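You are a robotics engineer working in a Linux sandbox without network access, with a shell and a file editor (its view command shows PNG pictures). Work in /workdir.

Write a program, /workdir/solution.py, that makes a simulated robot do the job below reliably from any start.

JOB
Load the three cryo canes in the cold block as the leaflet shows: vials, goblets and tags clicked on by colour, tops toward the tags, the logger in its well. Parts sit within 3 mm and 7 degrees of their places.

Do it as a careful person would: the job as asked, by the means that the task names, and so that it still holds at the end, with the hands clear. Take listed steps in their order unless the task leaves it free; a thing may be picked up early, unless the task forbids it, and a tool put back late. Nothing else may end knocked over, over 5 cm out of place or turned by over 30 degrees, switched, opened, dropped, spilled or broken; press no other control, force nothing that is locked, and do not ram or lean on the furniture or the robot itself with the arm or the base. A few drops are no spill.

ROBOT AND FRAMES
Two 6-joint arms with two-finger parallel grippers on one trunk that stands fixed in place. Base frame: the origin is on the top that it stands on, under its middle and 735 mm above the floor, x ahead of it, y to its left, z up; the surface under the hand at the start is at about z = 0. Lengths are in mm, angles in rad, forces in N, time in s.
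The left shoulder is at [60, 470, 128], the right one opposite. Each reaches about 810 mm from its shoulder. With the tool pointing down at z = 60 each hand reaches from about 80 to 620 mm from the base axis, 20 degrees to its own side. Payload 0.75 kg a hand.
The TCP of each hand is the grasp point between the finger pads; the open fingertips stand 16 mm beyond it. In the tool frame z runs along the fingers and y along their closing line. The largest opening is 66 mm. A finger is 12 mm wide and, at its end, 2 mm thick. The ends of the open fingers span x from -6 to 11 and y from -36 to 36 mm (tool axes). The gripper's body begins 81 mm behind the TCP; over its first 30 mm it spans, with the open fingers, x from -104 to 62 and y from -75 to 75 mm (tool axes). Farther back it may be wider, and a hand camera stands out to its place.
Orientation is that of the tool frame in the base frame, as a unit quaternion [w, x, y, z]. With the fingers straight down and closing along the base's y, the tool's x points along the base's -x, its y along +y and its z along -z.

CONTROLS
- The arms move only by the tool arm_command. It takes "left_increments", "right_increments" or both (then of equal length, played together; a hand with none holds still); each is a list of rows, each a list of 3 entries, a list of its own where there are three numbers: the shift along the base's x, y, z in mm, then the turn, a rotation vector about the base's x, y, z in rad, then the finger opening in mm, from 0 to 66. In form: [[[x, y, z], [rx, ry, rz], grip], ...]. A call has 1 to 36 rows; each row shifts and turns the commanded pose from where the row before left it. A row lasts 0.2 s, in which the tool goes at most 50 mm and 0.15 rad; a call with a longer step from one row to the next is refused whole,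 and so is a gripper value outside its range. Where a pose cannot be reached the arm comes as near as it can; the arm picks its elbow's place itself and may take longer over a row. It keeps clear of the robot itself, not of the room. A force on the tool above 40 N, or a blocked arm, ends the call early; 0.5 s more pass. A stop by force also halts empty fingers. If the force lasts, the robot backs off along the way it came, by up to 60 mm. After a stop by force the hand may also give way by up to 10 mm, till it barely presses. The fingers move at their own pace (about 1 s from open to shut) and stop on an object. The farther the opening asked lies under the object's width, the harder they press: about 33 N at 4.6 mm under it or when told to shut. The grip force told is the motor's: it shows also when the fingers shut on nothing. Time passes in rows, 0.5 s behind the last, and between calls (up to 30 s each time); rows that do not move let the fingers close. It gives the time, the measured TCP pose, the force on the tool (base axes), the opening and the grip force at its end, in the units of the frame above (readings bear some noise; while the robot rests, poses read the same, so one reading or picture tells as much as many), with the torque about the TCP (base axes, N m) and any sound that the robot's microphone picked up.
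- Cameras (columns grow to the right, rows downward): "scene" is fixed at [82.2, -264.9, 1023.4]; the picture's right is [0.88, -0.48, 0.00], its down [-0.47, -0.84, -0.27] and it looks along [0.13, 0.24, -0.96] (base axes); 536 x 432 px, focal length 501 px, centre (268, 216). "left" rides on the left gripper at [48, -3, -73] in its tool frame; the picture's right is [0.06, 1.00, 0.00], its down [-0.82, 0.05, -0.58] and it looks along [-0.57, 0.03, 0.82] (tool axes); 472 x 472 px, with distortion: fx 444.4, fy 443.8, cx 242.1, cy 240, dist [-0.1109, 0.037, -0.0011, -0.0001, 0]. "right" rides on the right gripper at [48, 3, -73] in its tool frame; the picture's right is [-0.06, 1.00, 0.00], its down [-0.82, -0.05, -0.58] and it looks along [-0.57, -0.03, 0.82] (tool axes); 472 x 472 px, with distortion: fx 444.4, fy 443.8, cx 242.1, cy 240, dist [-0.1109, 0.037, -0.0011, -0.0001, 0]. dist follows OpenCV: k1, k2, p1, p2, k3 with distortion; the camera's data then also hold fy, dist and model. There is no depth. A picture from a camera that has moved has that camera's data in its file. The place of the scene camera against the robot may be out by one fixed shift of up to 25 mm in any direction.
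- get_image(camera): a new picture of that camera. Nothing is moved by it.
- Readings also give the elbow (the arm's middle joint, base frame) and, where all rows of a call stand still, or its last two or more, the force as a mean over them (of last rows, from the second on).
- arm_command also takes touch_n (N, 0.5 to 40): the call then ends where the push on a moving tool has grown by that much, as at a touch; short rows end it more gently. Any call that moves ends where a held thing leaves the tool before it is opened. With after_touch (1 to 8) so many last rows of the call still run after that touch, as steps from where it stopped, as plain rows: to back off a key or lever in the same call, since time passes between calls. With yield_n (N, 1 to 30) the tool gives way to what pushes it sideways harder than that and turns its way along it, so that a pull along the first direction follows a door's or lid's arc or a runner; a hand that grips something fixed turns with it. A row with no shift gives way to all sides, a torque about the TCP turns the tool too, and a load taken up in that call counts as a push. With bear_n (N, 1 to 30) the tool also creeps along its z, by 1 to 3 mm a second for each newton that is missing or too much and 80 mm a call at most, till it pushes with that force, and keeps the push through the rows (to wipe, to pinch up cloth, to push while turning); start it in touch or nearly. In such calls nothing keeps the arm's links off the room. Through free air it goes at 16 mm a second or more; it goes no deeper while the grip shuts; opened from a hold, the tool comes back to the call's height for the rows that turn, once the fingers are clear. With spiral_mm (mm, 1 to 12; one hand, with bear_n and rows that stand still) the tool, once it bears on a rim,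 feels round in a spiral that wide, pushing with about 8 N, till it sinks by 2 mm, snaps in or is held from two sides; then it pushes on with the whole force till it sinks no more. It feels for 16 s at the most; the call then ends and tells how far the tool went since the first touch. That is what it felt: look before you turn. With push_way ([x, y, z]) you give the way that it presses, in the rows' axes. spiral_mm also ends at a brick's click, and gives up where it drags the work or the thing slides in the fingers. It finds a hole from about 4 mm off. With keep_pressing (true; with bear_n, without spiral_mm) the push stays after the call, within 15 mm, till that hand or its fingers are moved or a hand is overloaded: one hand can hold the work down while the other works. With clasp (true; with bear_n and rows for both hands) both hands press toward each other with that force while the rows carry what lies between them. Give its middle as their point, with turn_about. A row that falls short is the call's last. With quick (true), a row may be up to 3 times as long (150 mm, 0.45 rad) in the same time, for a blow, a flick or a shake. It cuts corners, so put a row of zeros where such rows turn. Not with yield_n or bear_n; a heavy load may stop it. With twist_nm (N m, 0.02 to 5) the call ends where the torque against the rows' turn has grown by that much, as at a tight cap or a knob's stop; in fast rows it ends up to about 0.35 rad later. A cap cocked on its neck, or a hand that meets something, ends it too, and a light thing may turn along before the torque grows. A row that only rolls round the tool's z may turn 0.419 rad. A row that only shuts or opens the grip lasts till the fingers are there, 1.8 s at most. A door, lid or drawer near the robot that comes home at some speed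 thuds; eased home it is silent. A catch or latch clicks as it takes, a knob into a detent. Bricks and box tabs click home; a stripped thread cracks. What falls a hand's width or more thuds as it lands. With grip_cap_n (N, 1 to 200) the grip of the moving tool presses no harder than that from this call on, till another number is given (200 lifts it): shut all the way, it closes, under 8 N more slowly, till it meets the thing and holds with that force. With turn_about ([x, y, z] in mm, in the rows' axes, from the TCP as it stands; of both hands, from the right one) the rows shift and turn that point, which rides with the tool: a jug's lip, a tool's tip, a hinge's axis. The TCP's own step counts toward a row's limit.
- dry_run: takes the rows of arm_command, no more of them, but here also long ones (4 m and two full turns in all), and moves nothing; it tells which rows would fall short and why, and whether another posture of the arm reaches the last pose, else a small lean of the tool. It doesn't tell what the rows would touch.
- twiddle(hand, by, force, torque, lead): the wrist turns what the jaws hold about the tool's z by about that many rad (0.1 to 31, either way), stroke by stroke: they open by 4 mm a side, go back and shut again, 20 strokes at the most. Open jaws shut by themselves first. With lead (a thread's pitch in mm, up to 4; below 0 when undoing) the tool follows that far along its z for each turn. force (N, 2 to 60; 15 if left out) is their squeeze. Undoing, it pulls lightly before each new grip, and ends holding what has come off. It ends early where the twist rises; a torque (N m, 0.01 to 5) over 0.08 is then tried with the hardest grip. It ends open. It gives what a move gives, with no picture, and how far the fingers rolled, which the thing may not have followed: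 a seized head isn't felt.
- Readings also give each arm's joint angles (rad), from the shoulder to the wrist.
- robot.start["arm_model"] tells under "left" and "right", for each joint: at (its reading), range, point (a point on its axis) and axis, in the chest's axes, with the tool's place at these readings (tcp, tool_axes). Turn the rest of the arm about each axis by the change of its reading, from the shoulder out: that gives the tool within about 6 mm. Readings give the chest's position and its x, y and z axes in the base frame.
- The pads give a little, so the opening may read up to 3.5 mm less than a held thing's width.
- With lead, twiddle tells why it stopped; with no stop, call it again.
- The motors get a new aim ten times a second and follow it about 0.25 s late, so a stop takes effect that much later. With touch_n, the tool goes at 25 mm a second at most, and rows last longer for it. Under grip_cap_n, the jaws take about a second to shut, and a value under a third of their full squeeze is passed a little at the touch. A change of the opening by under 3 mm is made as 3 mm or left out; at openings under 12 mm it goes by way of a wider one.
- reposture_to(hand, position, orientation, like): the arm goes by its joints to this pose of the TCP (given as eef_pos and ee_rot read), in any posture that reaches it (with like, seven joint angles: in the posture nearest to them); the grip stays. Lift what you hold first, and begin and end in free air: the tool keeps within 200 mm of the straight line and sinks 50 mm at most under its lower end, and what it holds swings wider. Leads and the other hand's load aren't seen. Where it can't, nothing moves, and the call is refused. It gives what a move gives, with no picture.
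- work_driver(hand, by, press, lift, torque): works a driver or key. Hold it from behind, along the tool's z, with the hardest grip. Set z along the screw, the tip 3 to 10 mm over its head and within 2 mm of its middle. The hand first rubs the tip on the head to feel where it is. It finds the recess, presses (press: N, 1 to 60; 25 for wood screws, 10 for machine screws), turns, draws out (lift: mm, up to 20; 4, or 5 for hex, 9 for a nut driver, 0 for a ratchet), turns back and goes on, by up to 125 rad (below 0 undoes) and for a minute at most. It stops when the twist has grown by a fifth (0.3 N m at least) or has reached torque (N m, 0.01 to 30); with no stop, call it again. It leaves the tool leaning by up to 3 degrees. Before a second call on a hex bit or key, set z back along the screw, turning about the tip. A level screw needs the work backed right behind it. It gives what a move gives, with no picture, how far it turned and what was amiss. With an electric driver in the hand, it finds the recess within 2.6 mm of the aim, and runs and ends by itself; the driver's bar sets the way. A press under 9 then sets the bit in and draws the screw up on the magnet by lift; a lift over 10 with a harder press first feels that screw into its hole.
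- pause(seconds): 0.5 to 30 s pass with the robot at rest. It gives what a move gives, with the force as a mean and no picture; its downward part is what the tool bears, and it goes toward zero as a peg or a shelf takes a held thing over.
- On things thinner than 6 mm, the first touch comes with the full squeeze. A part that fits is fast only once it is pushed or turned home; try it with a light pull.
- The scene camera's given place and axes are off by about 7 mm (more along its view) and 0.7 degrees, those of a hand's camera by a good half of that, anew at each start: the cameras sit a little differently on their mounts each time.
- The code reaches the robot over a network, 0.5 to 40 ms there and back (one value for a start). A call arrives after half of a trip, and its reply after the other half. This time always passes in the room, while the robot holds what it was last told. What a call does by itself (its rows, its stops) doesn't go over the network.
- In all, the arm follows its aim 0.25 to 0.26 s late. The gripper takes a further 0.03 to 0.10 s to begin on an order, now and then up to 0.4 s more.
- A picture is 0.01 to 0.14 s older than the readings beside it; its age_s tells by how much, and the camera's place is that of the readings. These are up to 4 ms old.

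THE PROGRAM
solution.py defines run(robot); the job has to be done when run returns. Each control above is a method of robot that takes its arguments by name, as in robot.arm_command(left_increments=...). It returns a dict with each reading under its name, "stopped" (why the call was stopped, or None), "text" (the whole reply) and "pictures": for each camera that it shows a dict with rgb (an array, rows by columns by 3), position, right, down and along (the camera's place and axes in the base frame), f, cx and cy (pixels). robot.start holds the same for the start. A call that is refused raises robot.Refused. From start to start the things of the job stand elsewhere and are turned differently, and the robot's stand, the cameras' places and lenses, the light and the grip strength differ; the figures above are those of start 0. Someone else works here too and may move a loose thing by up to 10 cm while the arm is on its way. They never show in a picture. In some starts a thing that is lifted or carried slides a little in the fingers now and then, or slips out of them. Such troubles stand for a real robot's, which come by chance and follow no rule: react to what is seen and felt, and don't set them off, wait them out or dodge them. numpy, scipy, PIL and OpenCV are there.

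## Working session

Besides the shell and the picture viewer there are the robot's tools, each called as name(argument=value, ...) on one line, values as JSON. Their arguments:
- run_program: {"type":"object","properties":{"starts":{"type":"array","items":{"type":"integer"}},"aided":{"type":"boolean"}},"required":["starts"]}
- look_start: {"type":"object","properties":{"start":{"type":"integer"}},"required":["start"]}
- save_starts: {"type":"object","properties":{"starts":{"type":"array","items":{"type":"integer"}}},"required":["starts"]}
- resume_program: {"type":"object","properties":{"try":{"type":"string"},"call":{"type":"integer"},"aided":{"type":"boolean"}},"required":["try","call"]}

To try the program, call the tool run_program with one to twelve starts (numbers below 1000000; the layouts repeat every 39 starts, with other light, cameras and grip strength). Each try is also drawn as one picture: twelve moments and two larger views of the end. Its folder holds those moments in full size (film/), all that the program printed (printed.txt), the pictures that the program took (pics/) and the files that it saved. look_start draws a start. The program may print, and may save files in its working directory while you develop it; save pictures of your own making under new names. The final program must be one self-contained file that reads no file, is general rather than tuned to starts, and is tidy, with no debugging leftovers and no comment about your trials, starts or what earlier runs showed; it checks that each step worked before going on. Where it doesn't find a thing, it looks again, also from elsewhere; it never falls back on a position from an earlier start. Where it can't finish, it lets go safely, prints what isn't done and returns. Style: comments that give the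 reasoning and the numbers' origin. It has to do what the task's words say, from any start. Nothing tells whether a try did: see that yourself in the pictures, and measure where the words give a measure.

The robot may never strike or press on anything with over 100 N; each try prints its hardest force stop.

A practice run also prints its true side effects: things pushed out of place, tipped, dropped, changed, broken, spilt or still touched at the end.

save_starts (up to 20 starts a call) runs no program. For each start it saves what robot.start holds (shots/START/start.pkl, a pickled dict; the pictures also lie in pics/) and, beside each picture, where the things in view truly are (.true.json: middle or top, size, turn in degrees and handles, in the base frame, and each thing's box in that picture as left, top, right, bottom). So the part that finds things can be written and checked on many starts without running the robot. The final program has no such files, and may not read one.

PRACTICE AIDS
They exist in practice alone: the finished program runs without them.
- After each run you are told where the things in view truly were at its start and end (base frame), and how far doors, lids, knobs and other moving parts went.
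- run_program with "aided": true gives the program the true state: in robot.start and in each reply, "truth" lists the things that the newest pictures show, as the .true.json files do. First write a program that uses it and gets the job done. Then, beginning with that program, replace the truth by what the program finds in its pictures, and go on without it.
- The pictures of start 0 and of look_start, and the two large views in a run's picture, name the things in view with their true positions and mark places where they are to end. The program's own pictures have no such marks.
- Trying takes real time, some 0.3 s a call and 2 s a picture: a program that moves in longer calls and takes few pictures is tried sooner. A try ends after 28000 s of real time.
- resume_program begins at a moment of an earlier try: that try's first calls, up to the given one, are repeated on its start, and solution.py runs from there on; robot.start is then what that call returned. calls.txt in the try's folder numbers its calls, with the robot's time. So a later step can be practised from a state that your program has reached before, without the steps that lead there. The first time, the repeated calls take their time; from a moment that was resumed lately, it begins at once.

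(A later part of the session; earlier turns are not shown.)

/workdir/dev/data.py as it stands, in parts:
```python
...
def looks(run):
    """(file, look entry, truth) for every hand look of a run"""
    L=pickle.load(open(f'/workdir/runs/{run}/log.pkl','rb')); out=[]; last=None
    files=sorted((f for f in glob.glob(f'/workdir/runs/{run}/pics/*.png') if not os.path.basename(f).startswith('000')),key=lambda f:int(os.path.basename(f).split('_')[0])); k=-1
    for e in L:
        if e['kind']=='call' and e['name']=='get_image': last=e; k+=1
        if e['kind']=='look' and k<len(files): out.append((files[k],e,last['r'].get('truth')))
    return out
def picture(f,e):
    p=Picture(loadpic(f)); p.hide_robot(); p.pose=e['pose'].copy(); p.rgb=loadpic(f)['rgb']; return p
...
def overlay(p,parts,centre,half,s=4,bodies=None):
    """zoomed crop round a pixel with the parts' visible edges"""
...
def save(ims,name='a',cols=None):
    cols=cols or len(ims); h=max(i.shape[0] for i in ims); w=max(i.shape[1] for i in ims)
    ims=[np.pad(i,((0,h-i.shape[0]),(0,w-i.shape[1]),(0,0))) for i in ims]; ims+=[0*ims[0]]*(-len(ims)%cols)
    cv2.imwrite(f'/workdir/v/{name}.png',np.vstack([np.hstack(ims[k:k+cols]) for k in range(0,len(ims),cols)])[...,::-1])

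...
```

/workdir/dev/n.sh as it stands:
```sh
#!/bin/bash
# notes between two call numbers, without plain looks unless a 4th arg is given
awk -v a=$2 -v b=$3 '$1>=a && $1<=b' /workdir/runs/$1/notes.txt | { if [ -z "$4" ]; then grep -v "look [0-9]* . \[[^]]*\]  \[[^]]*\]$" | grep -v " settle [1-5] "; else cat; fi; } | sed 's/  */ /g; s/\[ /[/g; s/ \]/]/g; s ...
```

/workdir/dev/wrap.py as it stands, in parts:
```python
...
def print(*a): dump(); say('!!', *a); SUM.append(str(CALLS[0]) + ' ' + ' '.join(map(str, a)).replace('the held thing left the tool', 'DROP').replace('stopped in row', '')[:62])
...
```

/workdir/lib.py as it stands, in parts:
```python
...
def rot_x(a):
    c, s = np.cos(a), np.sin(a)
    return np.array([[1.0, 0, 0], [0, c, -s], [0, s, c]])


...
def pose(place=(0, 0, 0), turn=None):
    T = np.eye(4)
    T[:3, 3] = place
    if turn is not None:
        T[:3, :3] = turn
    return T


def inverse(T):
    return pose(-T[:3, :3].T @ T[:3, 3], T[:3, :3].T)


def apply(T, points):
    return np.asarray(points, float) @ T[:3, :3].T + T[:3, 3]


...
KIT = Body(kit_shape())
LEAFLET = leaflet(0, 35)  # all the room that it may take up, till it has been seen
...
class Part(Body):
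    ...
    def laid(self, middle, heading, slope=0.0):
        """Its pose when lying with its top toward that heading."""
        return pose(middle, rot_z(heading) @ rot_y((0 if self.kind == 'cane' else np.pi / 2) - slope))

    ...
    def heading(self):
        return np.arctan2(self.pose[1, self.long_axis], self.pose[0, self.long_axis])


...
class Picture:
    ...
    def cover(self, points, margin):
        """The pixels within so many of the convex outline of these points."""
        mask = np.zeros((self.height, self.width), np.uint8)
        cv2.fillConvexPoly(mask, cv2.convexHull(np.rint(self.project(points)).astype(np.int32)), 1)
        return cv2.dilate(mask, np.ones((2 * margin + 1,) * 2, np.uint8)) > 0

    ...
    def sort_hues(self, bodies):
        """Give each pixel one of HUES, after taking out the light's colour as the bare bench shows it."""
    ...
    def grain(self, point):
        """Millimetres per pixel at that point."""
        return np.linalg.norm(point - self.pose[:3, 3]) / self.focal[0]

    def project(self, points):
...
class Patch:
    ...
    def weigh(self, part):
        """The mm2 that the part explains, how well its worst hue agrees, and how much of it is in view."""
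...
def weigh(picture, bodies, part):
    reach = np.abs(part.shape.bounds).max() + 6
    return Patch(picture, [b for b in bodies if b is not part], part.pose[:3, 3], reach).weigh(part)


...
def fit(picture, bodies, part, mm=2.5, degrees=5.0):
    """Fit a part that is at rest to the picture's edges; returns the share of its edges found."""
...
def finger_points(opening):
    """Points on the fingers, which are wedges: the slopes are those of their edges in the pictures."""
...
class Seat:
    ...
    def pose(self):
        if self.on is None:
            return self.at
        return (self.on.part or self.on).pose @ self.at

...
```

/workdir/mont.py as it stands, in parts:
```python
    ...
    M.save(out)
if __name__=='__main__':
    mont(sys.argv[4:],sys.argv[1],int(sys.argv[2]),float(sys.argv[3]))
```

```bash
cd /workdir; cat dev/data.py; cat > dev/bias.py <<'E'
import pickle, sys, glob, numpy as np
np.set_printoptions(precision=2, suppress=True)
rows = {}
for f in sorted(glob.glob('../runs/023_*/log.pkl')):
    L = pickle.load(open(f,'rb'))
    last=None
    for e in L:
        if e['kind']=='call' and e['name']=='get_image': last=e['r']
        if e['kind']=='look' and e['load'] and last.get('truth'):
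            k,c,p = e['load']
            if p[2,3]>60 or p[2,3]<40: continue
            t=[np.array(x['centre'])-[0,e['dy'],0]-p[:3,3] for x in last['truth'] if x['name'].split()[-1]==k]
            if not t: continue
            d=min(t,key=np.linalg.norm)
            if np.linalg.norm(d)>8: continue
            cane=[q for q in e['parts'] if q[0]=='cane' and q[1]==c]
            tc=[np.array(x['centre'])-[0,e['dy'],0]-cane[0][2][:3,3] for x in last['truth'] if x['name'].split()[-1]=='cane'] if cane else []
            dc=min(tc,key=lambda v:np.linalg.norm(v[:2])) if tc else np.full(3,np.nan)
            if np.linalg.norm(dc[:2])>8: dc=np.full(3,np.nan)
            facing = np.sign(e['pose'][1,2])
            rows.setdefault((k,facing),[]).append(np.r_[d,dc[:2],d[:2]-dc[:2]])
for k,v in rows.items():
    v=np.array(v); print(k,len(v),np.nanmean(v,0),np.nanstd(v,0))
E
cd dev; python bias.py; python - <<'E'
import json,glob
d=json.load(open(glob.glob('/workdir/shots/0/pics/*scene*.true.json')[0])) if glob.glob('/workdir/shots/0/pics/*scene*.true.json') else None
print(str(d)[:1500])
E
```

```text
import sys, glob, pickle, os; sys.path.insert(0,'/workdir')
from util import loadpic, mont
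from lib import *
np.set_printoptions(precision=2,suppress=True,linewidth=200)
def looks(run):
    """(file, look entry, truth) for every hand look of a run"""
    L=pickle.load(open(f'/workdir/runs/{run}/log.pkl','rb')); out=[]; last=None
    files=sorted((f for f in glob.glob(f'/workdir/runs/{run}/pics/*.png') if not os.path.basename(f).startswith('000')),key=lambda f:int(os.path.basename(f).split('_')[0])); k=-1
    for e in L:
        if e['kind']=='call' and e['name']=='get_image': last=e; k+=1
        if e['kind']=='look' and k<len(files): out.append((files[k],e,last['r'].get('truth')))
    return out
def picture(f,e):
    p=Picture(loadpic(f)); p.hide_robot(); p.pose=e['pose'].copy(); p.rgb=loadpic(f)['rgb']; return p
def rect(p,centre,yaw,half,s,z):
    a=np.arange(-half[0],half[0],1/s); b=np.arange(half[1],-half[1],-1/s)
    X=np.stack(np.broadcast_arrays(a[None],b[:,None],0),-1)@rot_z(yaw).T+[centre[0],centre[1],z]
    uv=p.project(X).astype(np.float32); im=cv2.remap(p.rgb,uv[...,0],uv[...,1],cv2.INTER_CUBIC)
    for t in range(-int(half[0])//5*5,int(half[0]),5):
        u=int((t+half[0])*s); cv2.line(im,(u,0),(u,10 if t%10==0 else 5),(255,255,0),1)
        if t%10==0: cv2.putText(im,str(t),(u-10,22),0,.35,(255,255,0),1)
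    return im

RUNS=['009_start1','009_start12']+['010_start%d'%i for i in (0,2,3,5,8,11,14,16,21,23,27,34)]
def shift_of(run):
    for f,e,t in looks(run):
        for x in t or []:
            if x['name']=='red cane': return x['centre'][1]+225
def true_part(x,dy):
    c=np.array(x['centre'])-[0,dy,0]; w=x['name'].split(); kind=w[-1]; yaw=np.radians(x['yaw'])
    colour={'logger':'yellow','goblet':'green'}.get(kind,w[0])
    if (kind,colour) not in STOCK: return None
    if kind=='cane': return Part(kind,colour,pose(c-[0,0,6],rot_z(yaw+np.pi)))
    if kind in('tag','logger'): return Part(kind,colour,pose(c))
    return Part(kind,colour,pose(c+[0,0,.4],rot_z(yaw+np.pi)@rot_y(np.pi/2)))
def overlay(p,parts,centre,half,s=4,bodies=None):
    """zoomed crop round a pixel with the parts' visible edges"""
    x0,y0=int(centre[0]-half[0]),int(centre[1]-half[1])
    M=np.array([[s,0,-x0*s+(s-1)/2],[0,s,-y0*s+(s-1)/2]],float)
    im=cv2.warpAffine(p.rgb,M,(2*half[0]*s,2*half[1]*s),flags=cv2.INTER_CUBIC)
    im=(255*(im/255.)**.7).astype(np.uint8)
    for q in parts:
        o=Outline.of(p,(bodies or [KIT])+[q] if q not in (bodies or []) else bodies,[q],0)
        if o:
            for v in p.project(o.points)@M[:,:2].T+M[:,2]: cv2.circle(im,(int(round(v[0])),int(round(v[1]))),1,(255,255,0),-1)
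    return im
def save(ims,name='a',cols=None):
    cols=cols or len(ims); h=max(i.shape[0] for i in ims); w=max(i.shape[1] for i in ims)
    ims=[np.pad(i,((0,h-i.shape[0]),(0,w-i.shape[1]),(0,0))) for i in ims]; ims+=[0*ims[0]]*(-len(ims)%cols)
    cv2.imwrite(f'/workdir/v/{name}.png',np.vstack([np.hstack(ims[k:k+cols]) for k in range(0,len(ims),cols)])[...,::-1])

import lib
class Load(pickle.Unpickler):
    def persistent_load(s,k): return PART_SHAPES[k[1]] if k[0]=='s' else k[1] and getattr(lib,k[1])
def state(run,n): return Load(open(f'/workdir/runs/{run}/state_{n}.pkl','rb')).load()
('vial', np.float64(-1.0)) 132 [0.12 0.03 0.51 0.03 0.02 0.08 0.01] [0.28 0.88 0.76 0.38 0.48 0.5  0.94]
('vial', np.float64(1.0)) 36 [-0.08  0.12  0.2  -0.11  0.18  0.02 -0.07] [0.31 0.52 0.64 0.34 0.28 0.45 0.52]
('goblet', np.float64(1.0)) 22 [-0.07 -0.99  0.38 -0.05 -0.34 -0.02 -0.65] [0.4  0.78 0.75 0.51 0.46 0.67 0.95]
('goblet', np.float64(-1.0)) 12 [ 0.11 -0.16 -0.08 -0.13 -0.22  0.24  0.07] [0.41 1.69 0.93 0.39 0.43 0.55 1.58]
('tag', np.float64(-1.0)) 50 [-0.08  1.13 -0.23  0.37 -0.34 -0.45  1.47] [0.63 1.06 1.32 0.36 0.46 0.68 1.24]
('cane', np.float64(1.0)) 1 [-0.12 -1.28  5.64   nan   nan   nan   nan] [ 0.  0.  0. nan nan nan nan]
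{'time_s': 0.0, 'things': [{'name': 'red cane', 'centre': [325.0, -325.0, 22.0], 'size': [290.0, 17.0, 12.0], 'yaw': 180.0, 'tilt': 0, 'foot_top_z': [16.0, 28.0], 'box': [331, 286, 454, 356]}, {'name': 'blue cane', 'centre': [325.0, -365.0, 22.0], 'size': [290.0, 17.0, 12.0], 'yaw': 180.0, 'tilt': 0, 'foot_top_z': [16.0, 28.0], 'box': [367, 304, 466, 361]}, {'name': 'green cane', 'centre': [325.0, -285.0, 22.0], 'size': [290.0, 17.0, 12.0], 'yaw': 180.0, 'tilt': 0, 'foot_top_z': [16.0, 28.0], 'box': [375, 268, 443, 314]}, {'name': 'temperature logger', 'centre': [419.0, -230.0, 31.0], 'size': [18.0, 18.0, 46.0], 'yaw': -72.0, 'tilt': 0, 'foot_top_z': [8.0, 54.0], 'box': [399, 252, 414, 265]}, {'name': 'red vial', 'centre': [180.0, 167.0, 14.0], 'size': [47.0, 13.0, 13.0], 'yaw': -125.0, 'tilt': 11, 'foot_top_z': [7.0, 22.0], 'box': [205, 141, 214, 163]}, {'name': 'red vial', 'centre': [272.0, 215.0, 14.0], 'size': [47.0, 13.0, 13.0], 'yaw': 90.0, 'tilt': 3, 'foot_top_z': [8.0, 21.0], 'box': [230, 105, 244, 126]}, {'name': 'red vial', 'centre': [314.0, 135.0, 14.0], 'size': [47.0, 13.0, 13.0], 'yaw': -90.0, 'tilt': 3, 'foot_top_z': [8.0, 21.0], 'box': [264, 126, 279, 147]}, {'name': 'red vial', 'centre': [382.0, 223.0, 14.0], 'size': [47.0, 13.0, 13.0], 'yaw': 108.0, 'tilt': 11, 'foot_top_z': [7.0, 22.0], 'box': [281, 93, 289, 100]}, {'name': 'red vial', 'centre': [425.0, 197.0, 14.0], 'size': [47.0, 13.0, 13.0], 'yaw': 102.0, 'tilt': 11, 'foot_top_z': [7.0, 22.0], 'box': [294/workdir/dev/bias.py:23: RuntimeWarning: Mean of empty slice
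  v=np.array(v); print(k,len(v),np.nanmean(v,0),np.nanstd(v,0))
numpy/lib/_nanfunctions_impl.py:2015: RuntimeWarning: Degrees of freedom <= 0 for slice.
  var = nanvar(a, axis=axis, dtype=dtype, out=out, ddof=ddof,
```

```bash
cd /workdir; grep -ho '"name": "[a-z ]*goblet", "centre": [^]]*\], "size": [^]]*\]' shots/1/pics/*.true.json | head -2; for r in 101 102 103 104 105 106 107 108; do echo "-- $r"; awk '/== (red|blue|green) tag/{f=1} /== (red|blue|green) (goblet|vial)|== logger/{f=0} f' runs/023_start$r/notes.txt | grep -E "hold|!!|press|==" | sed 's/  */ /g; s/\[ /[/g; s/ \]/]/g' | awk '{ if ($2=="look") { n=split($0,a,"hold"); print $1,$3,$7, a[2] } else print }' | cut -c1-120 > /tmp/t$r.txt; wc -l /tmp/t$r.txt; done; cat /tmp/t102.txt | head -60
```

```text
"name": "straw goblet", "centre": [397.0, -315.0, 14.0], "size": [118.0, 13.0, 13.0]
"name": "straw goblet", "centre": [397.0, -315.0, 14.0], "size": [118.0, 13.0, 13.0]
-- 101
20 /tmp/t101.txt
-- 102
113 /tmp/t102.txt
-- 103
94 /tmp/t103.txt
-- 104
30 /tmp/t104.txt
-- 105
21 /tmp/t105.txt
-- 106
20 /tmp/t106.txt
-- 107
20 /tmp/t107.txt
-- 108
24 /tmp/t108.txt
1318 == red tag [205. 155.] left from [381. 93. 15.] cost 0.3 direct [0. 0. -2.8] 29 lean [0, 0] t 803 0.0
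1338 !! red tag: DROP injected
1342 == red tag [205. 155.] left from [262. 116. 40.] cost 37.9 RELAY [360. 120. 16.] [1.2 0.2 0.] 27 lean [36, 12] t 83
1365 120 67.]  0.35 [0. -0. -2.5] [-0. 90. 0.] 
1368 press 7.0 calls 1 F [0.8 -0.7 6.] moved [-0.6 0.6 -1.6] at [360.7 120.3 14.2]
1373 == red tag [205. 155.] left from [360. 121. 16.] cost 19.5 direct [-0.8 0. -0.8] 29 lean [45, 45] t 910 2.2
1390 124 72.]  0.29 [2.5 0. -3.2] [45. 0. -45.] 
1392 125 48.]  0.38 [2.5 0. -3.2] [45. 0. -45.] 
1400 126 47.]  0.34 [2.5 0. -3.2] [45. 0. -45.] 
1402 press 8.0 calls 0 F [-2.6 8.7 22.4] moved [0. 0. 0.] at [207.2 150.4 50.1]
1403 127 46.]  0.38 [2.5 0. -3.2] [45. 0. -45.] 
1406 128 48.]  0.35 [2.5 0. -3.2] [45. 0. -45.] 
1407 129 48.]  0.24 [2.5 0. -3.2] [45. 0. -45.] 
1416 press 8.0 calls 0 F [-7.4 15.2 25.7] moved [0. 0. 0.] at [206.3 152.8 49.3]
1417 130 45.]  0.29 [2.5 0. -3.2] [45. 0. -45.] 
1420 131 48.]  0.39 [2.5 0. -3.2] [45. 0. -45.] 
1431 132 45.]  0.29 [2.5 0. -3.2] [45. 0. -45.] 
1433 press 8.0 calls 0 F [-6.9 14.3 25.1] moved [0. 0. 0.] at [206.4 152.8 47.9]
1434 133 44.]  0.31 [2.5 0. -3.2] [45. 0. -45.] 
1437 134 46.]  0.35 [2.5 0. -3.2] [45. 0. -45.] 
1442 135 45.]  0.41 [2.5 0. -3.2] [45. 0. -45.] 
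1445 press 8.0 calls 0 F [-6.8 14.1 24.5] moved [0. 0. 0.] at [206.9 153.1 47.7]
1446 136 44.]  0.29 [2.5 0. -3.2] [45. 0. -45.] 
1449 137 48.]  0.42 [2.5 0. -3.2] [45. 0. -45.] 
1452 138 47.]  0.44 [2.5 0. -3.2] [45. 0. -45.] 
1453 press 8.0 calls 0 F [-6.5 15.5 24.7] moved [0. 0. 0.] at [206.4 153.4 47.3]
1454 139 43.]  0.3 [2.5 0. -3.2] [45. 0. -45.] 
1457 140 47.]  0.35 [2.5 0. -3.2] [45. 0. -45.] 
1461 141 46.]  0.37 [2.5 0. -3.2] [45. 0. -45.] 
1462 press 8.0 calls 0 F [-6.3 11.4 22.2] moved [0. 0. 0.] at [207.3 153.3 47.2]
1463 142 43.]  0.31 [2.5 0. -3.2] [45. 0. -45.] 
1464 !! red tag: it did not go into its place
1470 143 70.]  0.15 [2.5 0. -3.2] [45. 0. -45.] 
1473 press 7.0 calls 1 F [-0.3 -1. 9.2] moved [0.1 0.6 -1.1] at [359.7 124.1 12.8]
1478 == red tag [206. 155.] left from [360. 124. 13.] cost 22.2 direct [1. 0. -0.7] 29 lean [37, 53] t 1027 2.1
1497 148 72.]  0.4 [-1.1 0. -1.9] [45. 0. -45.] 
1499 149 51.]  0.42 [-1.1 0. -1.9] [45. 0. -45.] 
1502 150 50.]  0.39 [-1.1 0. -1.9] [45. 0. -45.] 
1513 press 8.0 calls 0 F [-2.4 6.6 19.] moved [0. 0. 0.] at [205.6 150. 48.7]
1514 151 48.]  0.29 [-1.1 0. -1.9] [45. 0. -45.] 
1517 152 51.]  0.28 [-1.1 0. -1.9] [45. 0. -45.] 
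1518 153 51.]  0.44 [-1.1 0. -1.9] [45. 0. -45.] 
1521 press 8.0 calls 0 F [-3.9 8.5 21.6] moved [0. 0. 0.] at [207.9 151.4 49.2]
1522 154 49.]  0.35 [-1.1 0. -1.9] [45. 0. -45.] 
1525 155 53.]  0.27 [-1.1 0. -1.9] [45. 0. -45.] 
1528 156 50.]  0.4 [-1.1 0. -1.9] [45. 0. -45.] 
1534 press 8.0 calls 0 F [-3.9 11.2 21.] moved [0. 0. 0.] at [206.3 153.6 47.8]
1535 157 47.]  0.41 [-1.1 0. -1.9] [45. 0. -45.] 
1538 158 51.]  0.47 [-1.1 0. -1.9] [45. 0. -45.] 
1539 159 51.]  0.45 [-1.1 0. -1.9] [45. 0. -45.] 
1540 press 8.0 calls 0 F [-5.9 10.1 20.9] moved [0. 0. 0.] at [205.2 153.4 46.7]
1541 160 46.]  0.45 [-1.1 0. -1.9] [45. 0. -45.] 
1544 161 51.]  0.43 [-1.1 0. -1.9] [45. 0. -45.] 
1545 162 51.]  0.36 [-1.1 0. -1.9] [45. 0. -45.] 
1546 press 8.0 calls 0 F [-6.3 12.9 21.4] moved [0. 0. 0.] at [206.4 154.7 45.8]
1547 163 45.]  0.38 [-1.1 0. -1.9] [45. 0. -45.] 
1550 164 51.]  0.41 [-1.1 0. -1.9] [45. 0. -45.] 
1553 165 50.]  0.41 [-1.1 0. -1.9] [45. 0. -45.] 
1555 press 8.0 calls 0 F [-5.5 10.4 20.3] moved [0. 0. 0.] at [206.1 154.2 45.6]
1556 166 45.]  0.43 [-1.1 0. -1.9] [45. 0. -45.] 
```

```bash
cd /workdir/dev; export OMP_NUM_THREADS=1 OPENBLAS_NUM_THREADS=1; cat pic.py; W=150 ./n.sh 023_start102 1335 1392 all | grep -E "look|==|!!"; S=260 python pic.py 23_102:117:262,116,40,25 23_102:119:262,116,40,25 23_102:120 23_102:121:360,121,16,25 23_102:122:360,121,16,25 23_102:123:360,121,16,25 23_102:124 23_102:126
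```

```text
from data import *
# run:look[:x,y,z,half] ... ; O=0 hides the overlay
ims=[]; size=int(os.environ.get('S',400))
for a in sys.argv[1:]:
    w=a.split(':')
    run='0'+w[0].replace('_','_start'); f,e,t=looks(run)[int(w[1])]; p=picture(f,e); p.hidden[:]=False
    P=[Part(*y[:3]) for y in e['parts']]+([Part(*e['load'])] if e['load'] else []); B=[KIT,LEAFLET]+P
    if len(w)>2 and w[2].startswith('L'): c=p.project(P[-1].pose[:3,3]); h=int(w[2][1:])
    elif len(w)>2: x,y,z,h=map(float,w[2].split(',')); c=p.project(np.array([x,y,z])); h=int(h)
    else: c,h=(236,236),236
    s=max(1,round(size/2/h)); im=overlay(p,[q for q in P if len(w)<4],c,(h,h),s,B); im=cv2.resize(im,(size,size),interpolation=cv2.INTER_AREA)
    cv2.putText(im,w[1],(4,16),0,.5,(255,255,255),1); ims.append(im)
save(ims,cols=min(1200//size,len(ims)))
1338 !! red tag: DROP injected
1342 look 114 l [231. 161. 182.] [0.3 0.2 -0.3] +red tag[262. 116. 40.]
1342 == red tag [205. 155.] left from [262. 116. 40.] cost 37.9 RELAY [360. 120. 16.] [1.2 0.2 0.] 27 lean [36, 12] t 835 7.0
1344 look 115 l [226. 121. 67.] [-0.2 -0.5 -0.3]
1347 look 116 l [263. 114. 64.] [0.1 -0.1 0.1]
1350 look 117 l [244. 117. 63.] [0. -0.3 -0.2]
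1353 look 118 l [272. 114. 65.] [0.5 0.1 0.3]
1357 look 119 l [256. 118. 52.] [0. 0.1 0.1]
1365 look 120 l [361. 119. 67.] UNLOCATED [-0.4 0.1 -0.5] hold 0.35 [0. -0. -2.5] [-0. 90. 0.] 
1373 look 121 l [361. 122. 64.] [0.1 -0.2 -0.]
1373 == red tag [205. 155.] left from [360. 121. 16.] cost 19.5 direct [-0.8 0. -0.8] 29 lean [45, 45] t 910 2.2
1376 look 122 l [365. 243. 68.] [-0.2 0.4 0.2]
1380 look 123 l [361. 123. 30.] [-0. 0. 0.3]
1390 look 124 l [206. 156. 72.] [0.1 0.1 -0.6] hold 0.29 [2.5 0. -3.2] [45. 0. -45.] 
1392 look 125 l [206. 155. 48.] [0.2 -0. 0.1] hold 0.38 [2.5 0. -3.2] [45. 0. -45.] 
```

View /workdir/v/a.png

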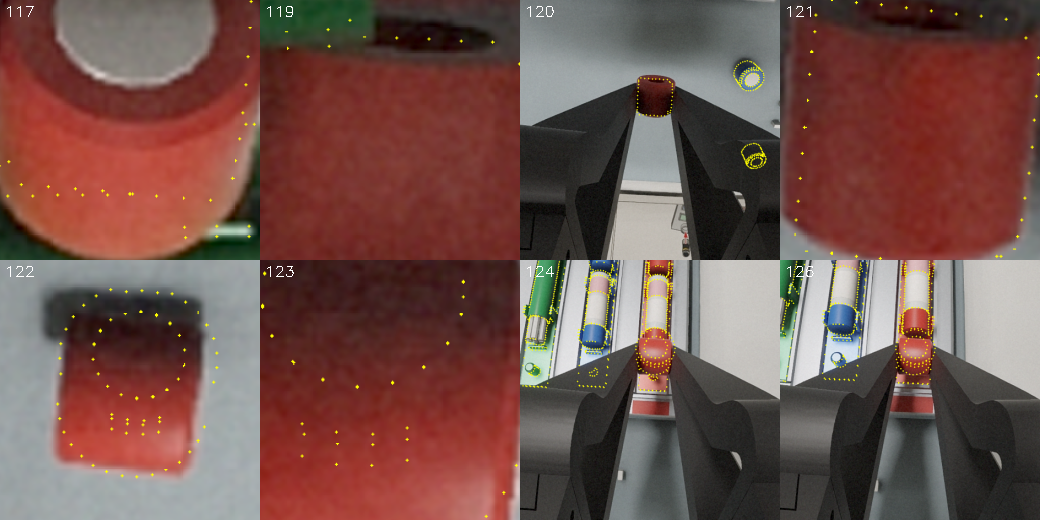

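```bash
cd /workdir/dev; export OMP_NUM_THREADS=1 OPENBLAS_NUM_THREADS=1; W=150 ./n.sh 023_start103 805 850 all | grep -E "look|==|!!" | head -12; W=150 ./n.sh 023_start103 851 1100 | grep -E "==|!!"; echo; W=170 ./n.sh 023_start104 630 700 all | grep -E "look|==|!!|sighting"; python - <<'E'
from data import *
for run,rng in (('023_start103',range(143,150)),('023_start104',range(112,122)),('023_start102',range(114,124))):
    L=looks(run)
    for k in rng:
        f,e,t=L[k]; print(run,k,[(x['name'],x['centre'],x['yaw'],x['tilt']) for x in t if x['name'].endswith('tag') and x['name'][0]==('b' if '104' in run else 'r')], [(p[2][:3,3].round(),p[2][:3,2].round(1)) for p in e['parts'] if p[0]=='tag' and p[1][0]==('b' if '104' in run else 'r')])
E
```

```text
809 !! red tag: DROP injected
813 look 144 l [271. 149. 187.] [0.2 -0.7 0.2] +red tag[316. 119. 38.]
813 == red tag [205. 157.] left from [316. 119. 38.] cost 23.4 direct [-0.8 0. -0.8] 25 lean [46, 45] t 1115 2.9
816 look 145 l [318. 121. 77.] [-0.5 -0.4 -1.3]
820 look 146 l [316. 119. 52.] [0.1 0.1 0.4]
829 look 147 l [210. 158. 88.] [0.3 0.8 0.1] hold 0.23 [-0.1 0. -1.1] [52.5 0. -37.5] [0.5 -0.7 -2.8]
831 look 148 l [210. 157. 50.] [0.1 0. 0.2] hold 0.2 [-0.1 0. -1.1] [52.5 0. -37.5] [0.7 -0.1 -2.9]
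842 look 149 l [206. 157. 50.] [-0.1 -0. -0.1] hold 0.3 [-0.1 0. -1.1] [52.5 0. -37.5] [0.8 0.1 -2.8]
850 look 150 l [209. 149. 49.] [-0.1 0. 0.] hold 0.18 [-0.1 0. -1.1] [52.5 0. -37.5] [-0.6 0.1 -1.4]
902 !! red tag: it did not go into its place
917 == red tag [206. 155.] left from [318. 113. 38.] cost 23.8 RELAY [360. 100. 16.] [2.8 0. 0.] 29 lean [0, 0] t 1240 2.1
939 == red tag [206. 155.] left from [359. 102. 16.] cost 19.5 direct [-0.8 0. -0.8] 29 lean [45, 45] t 1279 2.0
1024 !! red tag: it did not go into its place
1038 == red tag [205. 155.] left from [360. 105. 14.] cost 19.7 direct [-0.8 0. -0.8] 29 lean [44, 45] t 1394 2.5
1040 !! red tag: it is no longer where it was
1043 == red tag [205. 155.] left from [361. 104. 16.] cost 25.6 RELAY [360. 100. 16.] [-2.8 0. -0.] 29 lean [0, 0] t 1403 2.1
1069 == red tag [205. 155.] left from [365. 97. 16.] cost 20.9 direct [-0.8 0. -0.8] 25 lean [45, 45] t 1445 2.6

637 look 110 l [206. 152. 65.] [0.2 -0. 0.2]
637 sighting red tag [-0.1 0.3 -0.1 -0.3 0.1 0.]
637 sighting red cane [0.3 0. -0.2 -0.1 -1.1 -0.]
637 == blue tag [240. 155.] left from [406. 157. 15.] cost 0.0 direct [0. 0. -2.8] 29 lean [0, 0] t 747 0.0
639 look 111 l [392. 165. 64.] [0. -0.5 0.1]
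643 look 112 l [404. 156. 28.] UNLOCATED [-0. 0. -0.]
651 !! blue tag: DROP injected
655 look 113 l [239. 155. 63.] [-0.2 0.3 -0.5]
655 sighting blue tag False
655 sighting blue cane [-0.2 0.9 -0.5 -0.2 -0.6 0.1]
655 !! blue tag: it is not in its place
659 look 114 l [209. 196. 200.] [-0.4 0.5 0.8] +blue tag[223. 145. 37.]
659 !! blue tag: no hand can get at it
663 look 115 l [192. 178. 200.] [0.1 -0.3 0.1] +blue tag[223. 145. 37.]
663 !! blue tag: no hand can get at it
667 look 116 l [193. 179. 199.] [-0.2 0.2 -0.2] +blue tag[223. 145. 37.]
667 !! blue tag: no hand can get at it
671 look 117 l [193. 179. 198.] [0. -0.1 0.1] +blue tag[223. 145. 37.]
671 !! blue tag: no hand can get at it
675 look 118 l [193. 178. 199.] [0.1 0.2 0.1] +blue tag[223. 145. 37.]
675 !! blue tag: no hand can get at it
679 look 119 l [192. 179. 198.] [0.1 0. 0.] +blue tag[223. 145. 37.]
679 !! blue tag: no hand can get at it
683 look 120 l [193. 177. 199.] [-0.1 -0.1 -0.1] +blue tag[223. 145. 37.]
683 !! blue tag: no hand can get at it
687 look 121 l [192. 179. 197.] [0.3 -0.1 0.1] +blue tag[223. 145. 37.]
687 !! blue tag: no hand can get at it
691 look 122 l [192. 179. 198.] [-0.3 0.2 -0.1] +blue tag[223. 145. 37.]
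691 !! blue tag: no hand can get at it
695 look 123 l [192. 179. 197.] [0.1 -0.1 -0.1] +blue tag[223. 145. 37.]
695 !! blue tag: no hand can get at it
699 look 124 l [193. 179. 198.] [-0.1 0. 0.] +blue tag[223. 145. 37.]
699 !! blue tag: no hand can get at it
023_start103 143 [('red tag', [365.0, 115.0, 15.0], -90.0, 0)] [(array([365., 116.,  15.]), array([-0.,  0.,  1.]))]
023_start103 144 [('red tag', [315.0, 119.0, 38.0], -77.0, 86)] [(array([316., 119.,  38.]), array([ 0.2, -1. ,  0. ]))]
023_start103 145 [('red tag', [315.0, 119.0, 38.0], -77.0, 86)] [(array([316., 118.,  38.]), array([ 0.3, -1. , -0. ]))]
023_start103 146 [('red tag', [315.0, 119.0, 38.0], -77.0, 86)] [(array([315., 118.,  38.]), array([ 0.4, -0.9,  0. ]))]
023_start103 147 [('red tag', [210.0, 158.0, 86.0], -31.0, 90)] []
023_start103 148 [('red tag', [210.0, 157.0, 48.0], -31.0, 90)] []
023_start103 149 [('red tag', [206.0, 158.0, 48.0], -29.0, 90)] []
023_start104 112 [] [(array([406., 157.,  15.]), array([-0., -0.,  1.]))]
023_start104 113 [] [(array([240., 155.,  39.]), array([0., 0., 1.]))]
023_start104 114 [] [(array([223., 145.,  37.]), array([-0., -0., -1.]))]
023_start104 115 [] [(array([223., 145.,  37.]), array([ 0., -0., -1.]))]
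023_start104 116 [] [(array([223., 145.,  37.]), array([ 0., -0., -1.]))]
023_start104 117 [] [(array([223., 145.,  37.]), array([ 0., -0., -1.]))]
023_start104 118 [] [(array([223., 145.,  37.]), array([ 0., -0., -1.]))]
023_start104 119 [] [(array([223., 145.,  37.]), array([ 0., -0., -1.]))]
023_start104 120 [] [(array([223., 145.,  37.]), array([ 0., -0., -1.]))]
023_start104 121 [] [(array([223., 145.,  37.]), array([ 0., -0., -1.]))]
023_start102 114 [] [(array([262., 116.,  40.]), array([-0.1, -1. ,  0. ]))]
023_start102 115 [] [(array([261., 115.,  38.]), array([-0.1, -1. , -0. ]))]
023_start102 116 [] [(array([260., 115.,  38.]), array([-0.1, -1. ,  0. ]))]
023_start102 117 [] [(array([258., 115.,  38.]), array([-0.1, -1. , -0. ]))]
023_start102 118 [] [(array([257., 117.,  38.]), array([-0.1, -1. ,  0. ]))]
023_start102 119 [] [(array([257., 117.,  38.]), array([-0.1, -1. , -0. ]))]
023_start102 120 [] []
023_start102 121 [] [(array([360., 121.,  16.]), array([0., 1., 0.]))]
023_start102 122 [] [(array([360., 123.,  15.]), array([ 0.,  1., -0.]))]
023_start102 123 [] [(array([359., 123.,  15.]), array([-0.,  1., -0.]))]
```

```bash
cd /workdir/dev; export OMP_NUM_THREADS=1 OPENBLAS_NUM_THREADS=1; S=240 python pic.py 23_103:144:316,119,38,20:x 23_103:145:316,119,38,45:x 23_103:146:316,119,38,55:x 23_103:147:L60:x 23_102:114:262,116,40,20:x 23_102:115:262,116,40,50:x 23_102:116:262,116,40,50:x 23_102:119:259,116,40,60:x 23_104:113:223,145,37,110:x 23_104:114:223,145,37,40:x
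```

```text
(no output)
```

View /workdir/v/a.png

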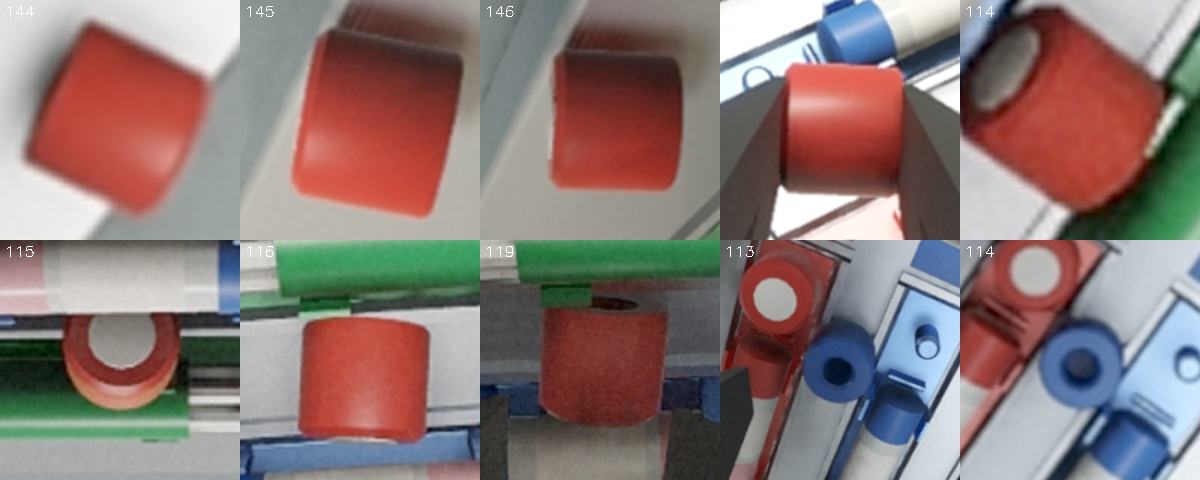

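```bash
cd /workdir; cp -r src src_bak23; cd dev; export OMP_NUM_THREADS=1 OPENBLAS_NUM_THREADS=1; cat > findtags.py <<'E'
from data import *
# all looks in which a loose or held tag was not upright
import glob
out=[]
for f in sorted(glob.glob('../runs/0[12]*/log.pkl')):
    run=f.split('/')[2]
    if int(run[:3])<14: continue
    try: L=looks(run)
    except Exception as e: continue
    ks=[]
    for k,(fn,e,t) in enumerate(L):
        for p in e['parts']:
            if p[0]=='tag' and not p[3] and p[2][2,2]<0.7:
                d=p[2][:3,3]-e['pose'][:3,3]
                if d@e['pose'][:3,2]/np.linalg.norm(d)>0.88 and np.linalg.norm(d)<330: ks.append((k,p[1][0],tuple(p[2][:3,3].round().astype(int).tolist())))
    if ks: print(run,len(ks),ks[:3],ks[-1])
E
python findtags.py
```

```text
021_start6 3 [(95, 'g', (241, -348, 16)), (96, 'g', (241, -348, 16)), (97, 'g', (240, -348, 16))] (97, 'g', (240, -348, 16))
021_start9 3 [(10, 'g', (401, -324, 15)), (11, 'g', (401, -324, 15)), (91, 'g', (401, -324, 15))] (91, 'g', (401, -324, 15))
022_start30 4 [(86, 'g', (245, -323, 15)), (93, 'g', (245, -323, 15)), (94, 'g', (245, -323, 15))] (95, 'g', (244, -324, 15))
023_start102 16 [(114, 'r', (262, 116, 40)), (115, 'r', (261, 115, 38)), (116, 'r', (260, 115, 38))] (194, 'r', (358, 137, 15))
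023_start103 15 [(144, 'r', (316, 119, 38)), (145, 'r', (316, 118, 38)), (146, 'r', (315, 118, 38))] (201, 'r', (365, 97, 15))
023_start104 12 [(114, 'b', (223, 145, 37)), (115, 'b', (223, 145, 37)), (116, 'b', (223, 145, 37))] (150, 'b', (223, 146, 37))
023_start108 4 [(122, 'g', (304, 133, 38)), (123, 'g', (304, 133, 38)), (124, 'g', (304, 133, 38))] (125, 'g', (304, 133, 38))
```

```bash
cd /workdir/dev; export OMP_NUM_THREADS=1 OPENBLAS_NUM_THREADS=1; cat > stance.py <<'E'
from data import *
import time
cases=[]
for run in ('023_start102','023_start103','023_start104','023_start108'):
    L=looks(run)
    for k,(fn,e,t) in enumerate(L):
        for p in e['parts']:
            if p[0]=='tag' and not p[3] and p[2][2,2]<0.7:
                d=p[2][:3,3]-e['pose'][:3,3]
                if d@e['pose'][:3,2]/np.linalg.norm(d)>0.88 and np.linalg.norm(d)<330 and not (run.endswith('104') and k>115): cases.append((run,k,fn,e,p))
def setup(c):
    run,k,fn,e,p=c; pic=picture(fn,e)
    others=[KIT,LEAFLET]
    for y in e['parts']:
        if y is not p:
            q=Part(*y[:3]); q.seat=y[3]; others.append(q)
    for finger in np.split(finger_points(e['opening']),2):
        pic.hidden|=pic.cover(apply(pic.pose@inverse(e['mount']),finger[finger[:,2]>-50]),2)
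    part=Part(*p[:3]); pic.sort_hues(others+[part]); return pic,others,part
if __name__=='__main__':
    ims=[]
    for c in cases:
        pic,others,part=setup(c); t=time.time()
        start=part.pose.copy(); res=[]
        for at in [part.laid(start[:3,3],h) for h in np.radians(range(0,360,20))]+[pose(start[:3,3]),pose(start[:3,3],rot_x(np.pi))]:
            part.pose=at; ed=fit(pic,others,part,1.5,8); g,a,v=weigh(pic,others,part); res.append((ed,g,part.pose.copy(),round(np.degrees(part.heading())) if not part.stands else 'U' if part.pose[2,2]>0 else 'D'))
        res.sort(key=lambda r:-(r[0]+r[1]/100))
        print(c[0][-3:],c[1],round(pic.grain(start[:3,3]),2),[(r[3],round(float(r[0]),2),round(r[1])) for r in res[:5]],round(time.time()-t,1))
        part.pose=res[0][2]; h=int(14/pic.grain(start[:3,3]))
        im=cv2.resize(overlay(pic,[part],pic.project(start[:3,3]),(h,h),max(1,round(75/h)),others+[part]),(150,150),interpolation=cv2.INTER_AREA)
        a,b=(pic.project(apply(part.pose,[[0,0,0],[0,0,12]]))-pic.project(start[:3,3]))*75/h+75
        cv2.arrowedLine(im,tuple(a.astype(int)),tuple(b.astype(int)),(0,255,255),1); cv2.putText(im,str(c[1]),(2,12),0,.4,(255,255,255),1); ims.append(im)
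    save(ims,cols=8)
E
python stance.py
```

```text
102 114 0.58 [(-1, 0.68, 218), (177, 0.65, 206), (94, 0.55, 213), (-84, 0.63, 199), ('D', 0.54, 203)] 0.9
102 115 0.35 [(176, 0.68, 119), (-5, 0.83, 73), (60, 0.77, 78), (43, 0.54, 82), (-18, 0.68, 66)] 0.9
102 116 0.31 [(173, 0.91, 225), (82, 0.55, 217), (-96, 0.54, 216), (-95, 0.53, 217), (76, 0.48, 220)] 1.1
102 117 0.31 [(-7, 0.67, 157), (-9, 0.72, 150), (-179, 0.45, 163), (173, 0.48, 157), (173, 0.47, 157)] 1.1
102 118 0.32 [(173, 0.8, 233), (172, 0.72, 237), ('D', 0.68, 240), (-104, 0.44, 226), (84, 0.49, 218)] 1.0
102 119 0.27 [(173, 0.65, 222), ('D', 0.49, 229), (-96, 0.61, 210), (85, 0.58, 211), (-7, 0.46, 219)] 1.1
102 121 0.35 [(-1, 0.65, 234), ('D', 0.42, 229), (179, 0.44, 226), (82, 0.49, 220), (-91, 0.53, 214)] 0.8
102 122 0.54 [(177, 0.88, 210), (-3, 0.86, 211), (8, 0.78, 202), (167, 0.71, 207), (-13, 0.72, 188)] 0.8
102 123 0.26 [(172, 0.87, 230), (176, 0.92, 223), (-1, 0.78, 221), (-6, 0.75, 223), (-5, 0.71, 222)] 1.0
102 145 0.36 [(-3, 0.93, 226), (-2, 0.9, 226), (-3, 0.9, 226), (177, 0.9, 225), (177, 0.9, 225)] 0.7
102 146 0.54 [(-3, 0.94, 211), (-3, 0.91, 212), (179, 0.88, 205), (0, 0.9, 198), (166, 0.61, 204)] 0.8
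102 147 0.26 [(-2, 0.81, 219), (180, 0.81, 215), (3, 0.71, 220), (178, 0.63, 212), (-175, 0.62, 207)] 1.0
102 169 0.54 [(-2, 0.87, 206), (179, 0.86, 206), (1, 0.86, 198), (-173, 0.67, 201), (168, 0.68, 196)] 0.8
102 170 0.26 [(-4, 0.67, 216), (177, 0.63, 218), (175, 0.65, 210), (3, 0.45, 211), (-176, 0.33, 201)] 1.0
102 192 0.54 [(-3, 0.89, 215), (178, 0.88, 214), (0, 0.86, 206), (-1, 0.88, 203), (179, 0.88, 202)] 0.8
102 194 0.26 [(-2, 0.93, 188), (-2, 0.93, 188), (-1, 0.93, 188), (178, 0.98, 135), (178, 0.96, 135)] 0.9
103 144 0.59 [(-80, 0.84, 226), (16, 0.88, 220), (-171, 0.89, 218), (-167, 0.89, 216), (8, 0.8, 219)] 0.8
103 145 0.27 [(-166, 0.79, 220), (-165, 0.72, 220), (15, 0.71, 219), (-168, 0.64, 219), (13, 0.63, 218)] 1.0
103 146 0.25 [(-166, 0.75, 220), (15, 0.68, 223), (-163, 0.68, 223), (-159, 0.73, 218), (18, 0.57, 221)] 1.1
103 167 0.28 [(-163, 0.78, 222), (14, 0.74, 226), (16, 0.71, 226), (-166, 0.71, 223), (-168, 0.67, 221)] 1.1
103 168 0.29 [(-165, 0.9, 227), (-165, 0.9, 227), (15, 0.9, 226), (15, 0.9, 226), (15, 0.9, 226)] 1.0
103 169 0.27 [(-166, 0.94, 226), (15, 0.9, 228), (-165, 0.91, 226), (-166, 0.91, 226), (-165, 0.91, 226)] 1.0
103 171 0.36 [(-1, 0.93, 227), (179, 0.93, 227), (-2, 0.93, 226), (179, 0.93, 226), (-2, 0.93, 225)] 0.7
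103 172 0.49 [(180, 0.82, 210), (-178, 0.81, 203), (3, 0.81, 202), (3, 0.81, 202), ('D', 0.67, 198)] 0.8
103 173 0.25 [(-176, 0.7, 202), (176, 0.57, 212), (-177, 0.63, 202), (2, 0.62, 203), (4, 0.66, 198)] 1.0
103 195 0.5 [(-180, 0.74, 208), (0, 0.73, 204), (3, 0.71, 204), ('D', 0.62, 195), (-167, 0.67, 186)] 0.8
103 196 0.35 [(0, 0.75, 224), (180, 0.55, 224), (176, 0.5, 224), (-12, 0.53, 215), (82, 0.49, 212)] 0.8
103 197 0.27 [(180, 1.0, 170), (0, 1.0, 168), ('D', 0.69, 164), (18, 0.65, 162), (-163, 0.68, 157)] 0.7
103 199 0.35 [(44, 0.91, 240), (43, 0.89, 240), (44, 0.89, 239), (-135, 0.88, 222), (-137, 0.88, 221)] 0.7
103 200 0.3 [(44, 0.92, 167), (44, 0.92, 167), (44, 0.92, 166), (-136, 0.94, 158), (-135, 0.88, 160)] 0.8
103 201 0.26 [(44, 0.94, 194), (44, 0.94, 194), (44, 0.94, 194), (-136, 0.94, 141), (-136, 0.94, 141)] 1.0
104 114 0.59 [('D', 0.97, 221), (-122, 0.73, 211), (-62, 0.74, 199), (-139, 0.67, 202), (-42, 0.6, 205)] 0.9
104 115 0.59 [('D', 0.97, 210), (62, 0.63, 185), (-123, 0.62, 185), (-58, 0.6, 186), (-138, 0.62, 183)] 0.9
108 122 0.59 [(-88, 0.93, 206), (2, 0.93, 200), (-93, 0.93, 200), (7, 0.89, 194), (86, 0.83, 195)] 0.8
108 123 0.24 [(0, 0.84, 135), (0, 0.84, 135), (1, 0.85, 132), (16, 0.42, 124), (-180, 0.72, 69)] 1.1
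108 124 0.3 [(-179, 0.96, 207), (-180, 0.96, 205), (180, 0.96, 204), (0, 0.73, 218), (1, 0.72, 219)] 1.0
108 125 0.25 [(-180, 0.87, 213), (-179, 0.87, 213), (0, 0.71, 227), (-179, 0.85, 213), (1, 0.7, 227)] 1.0
```

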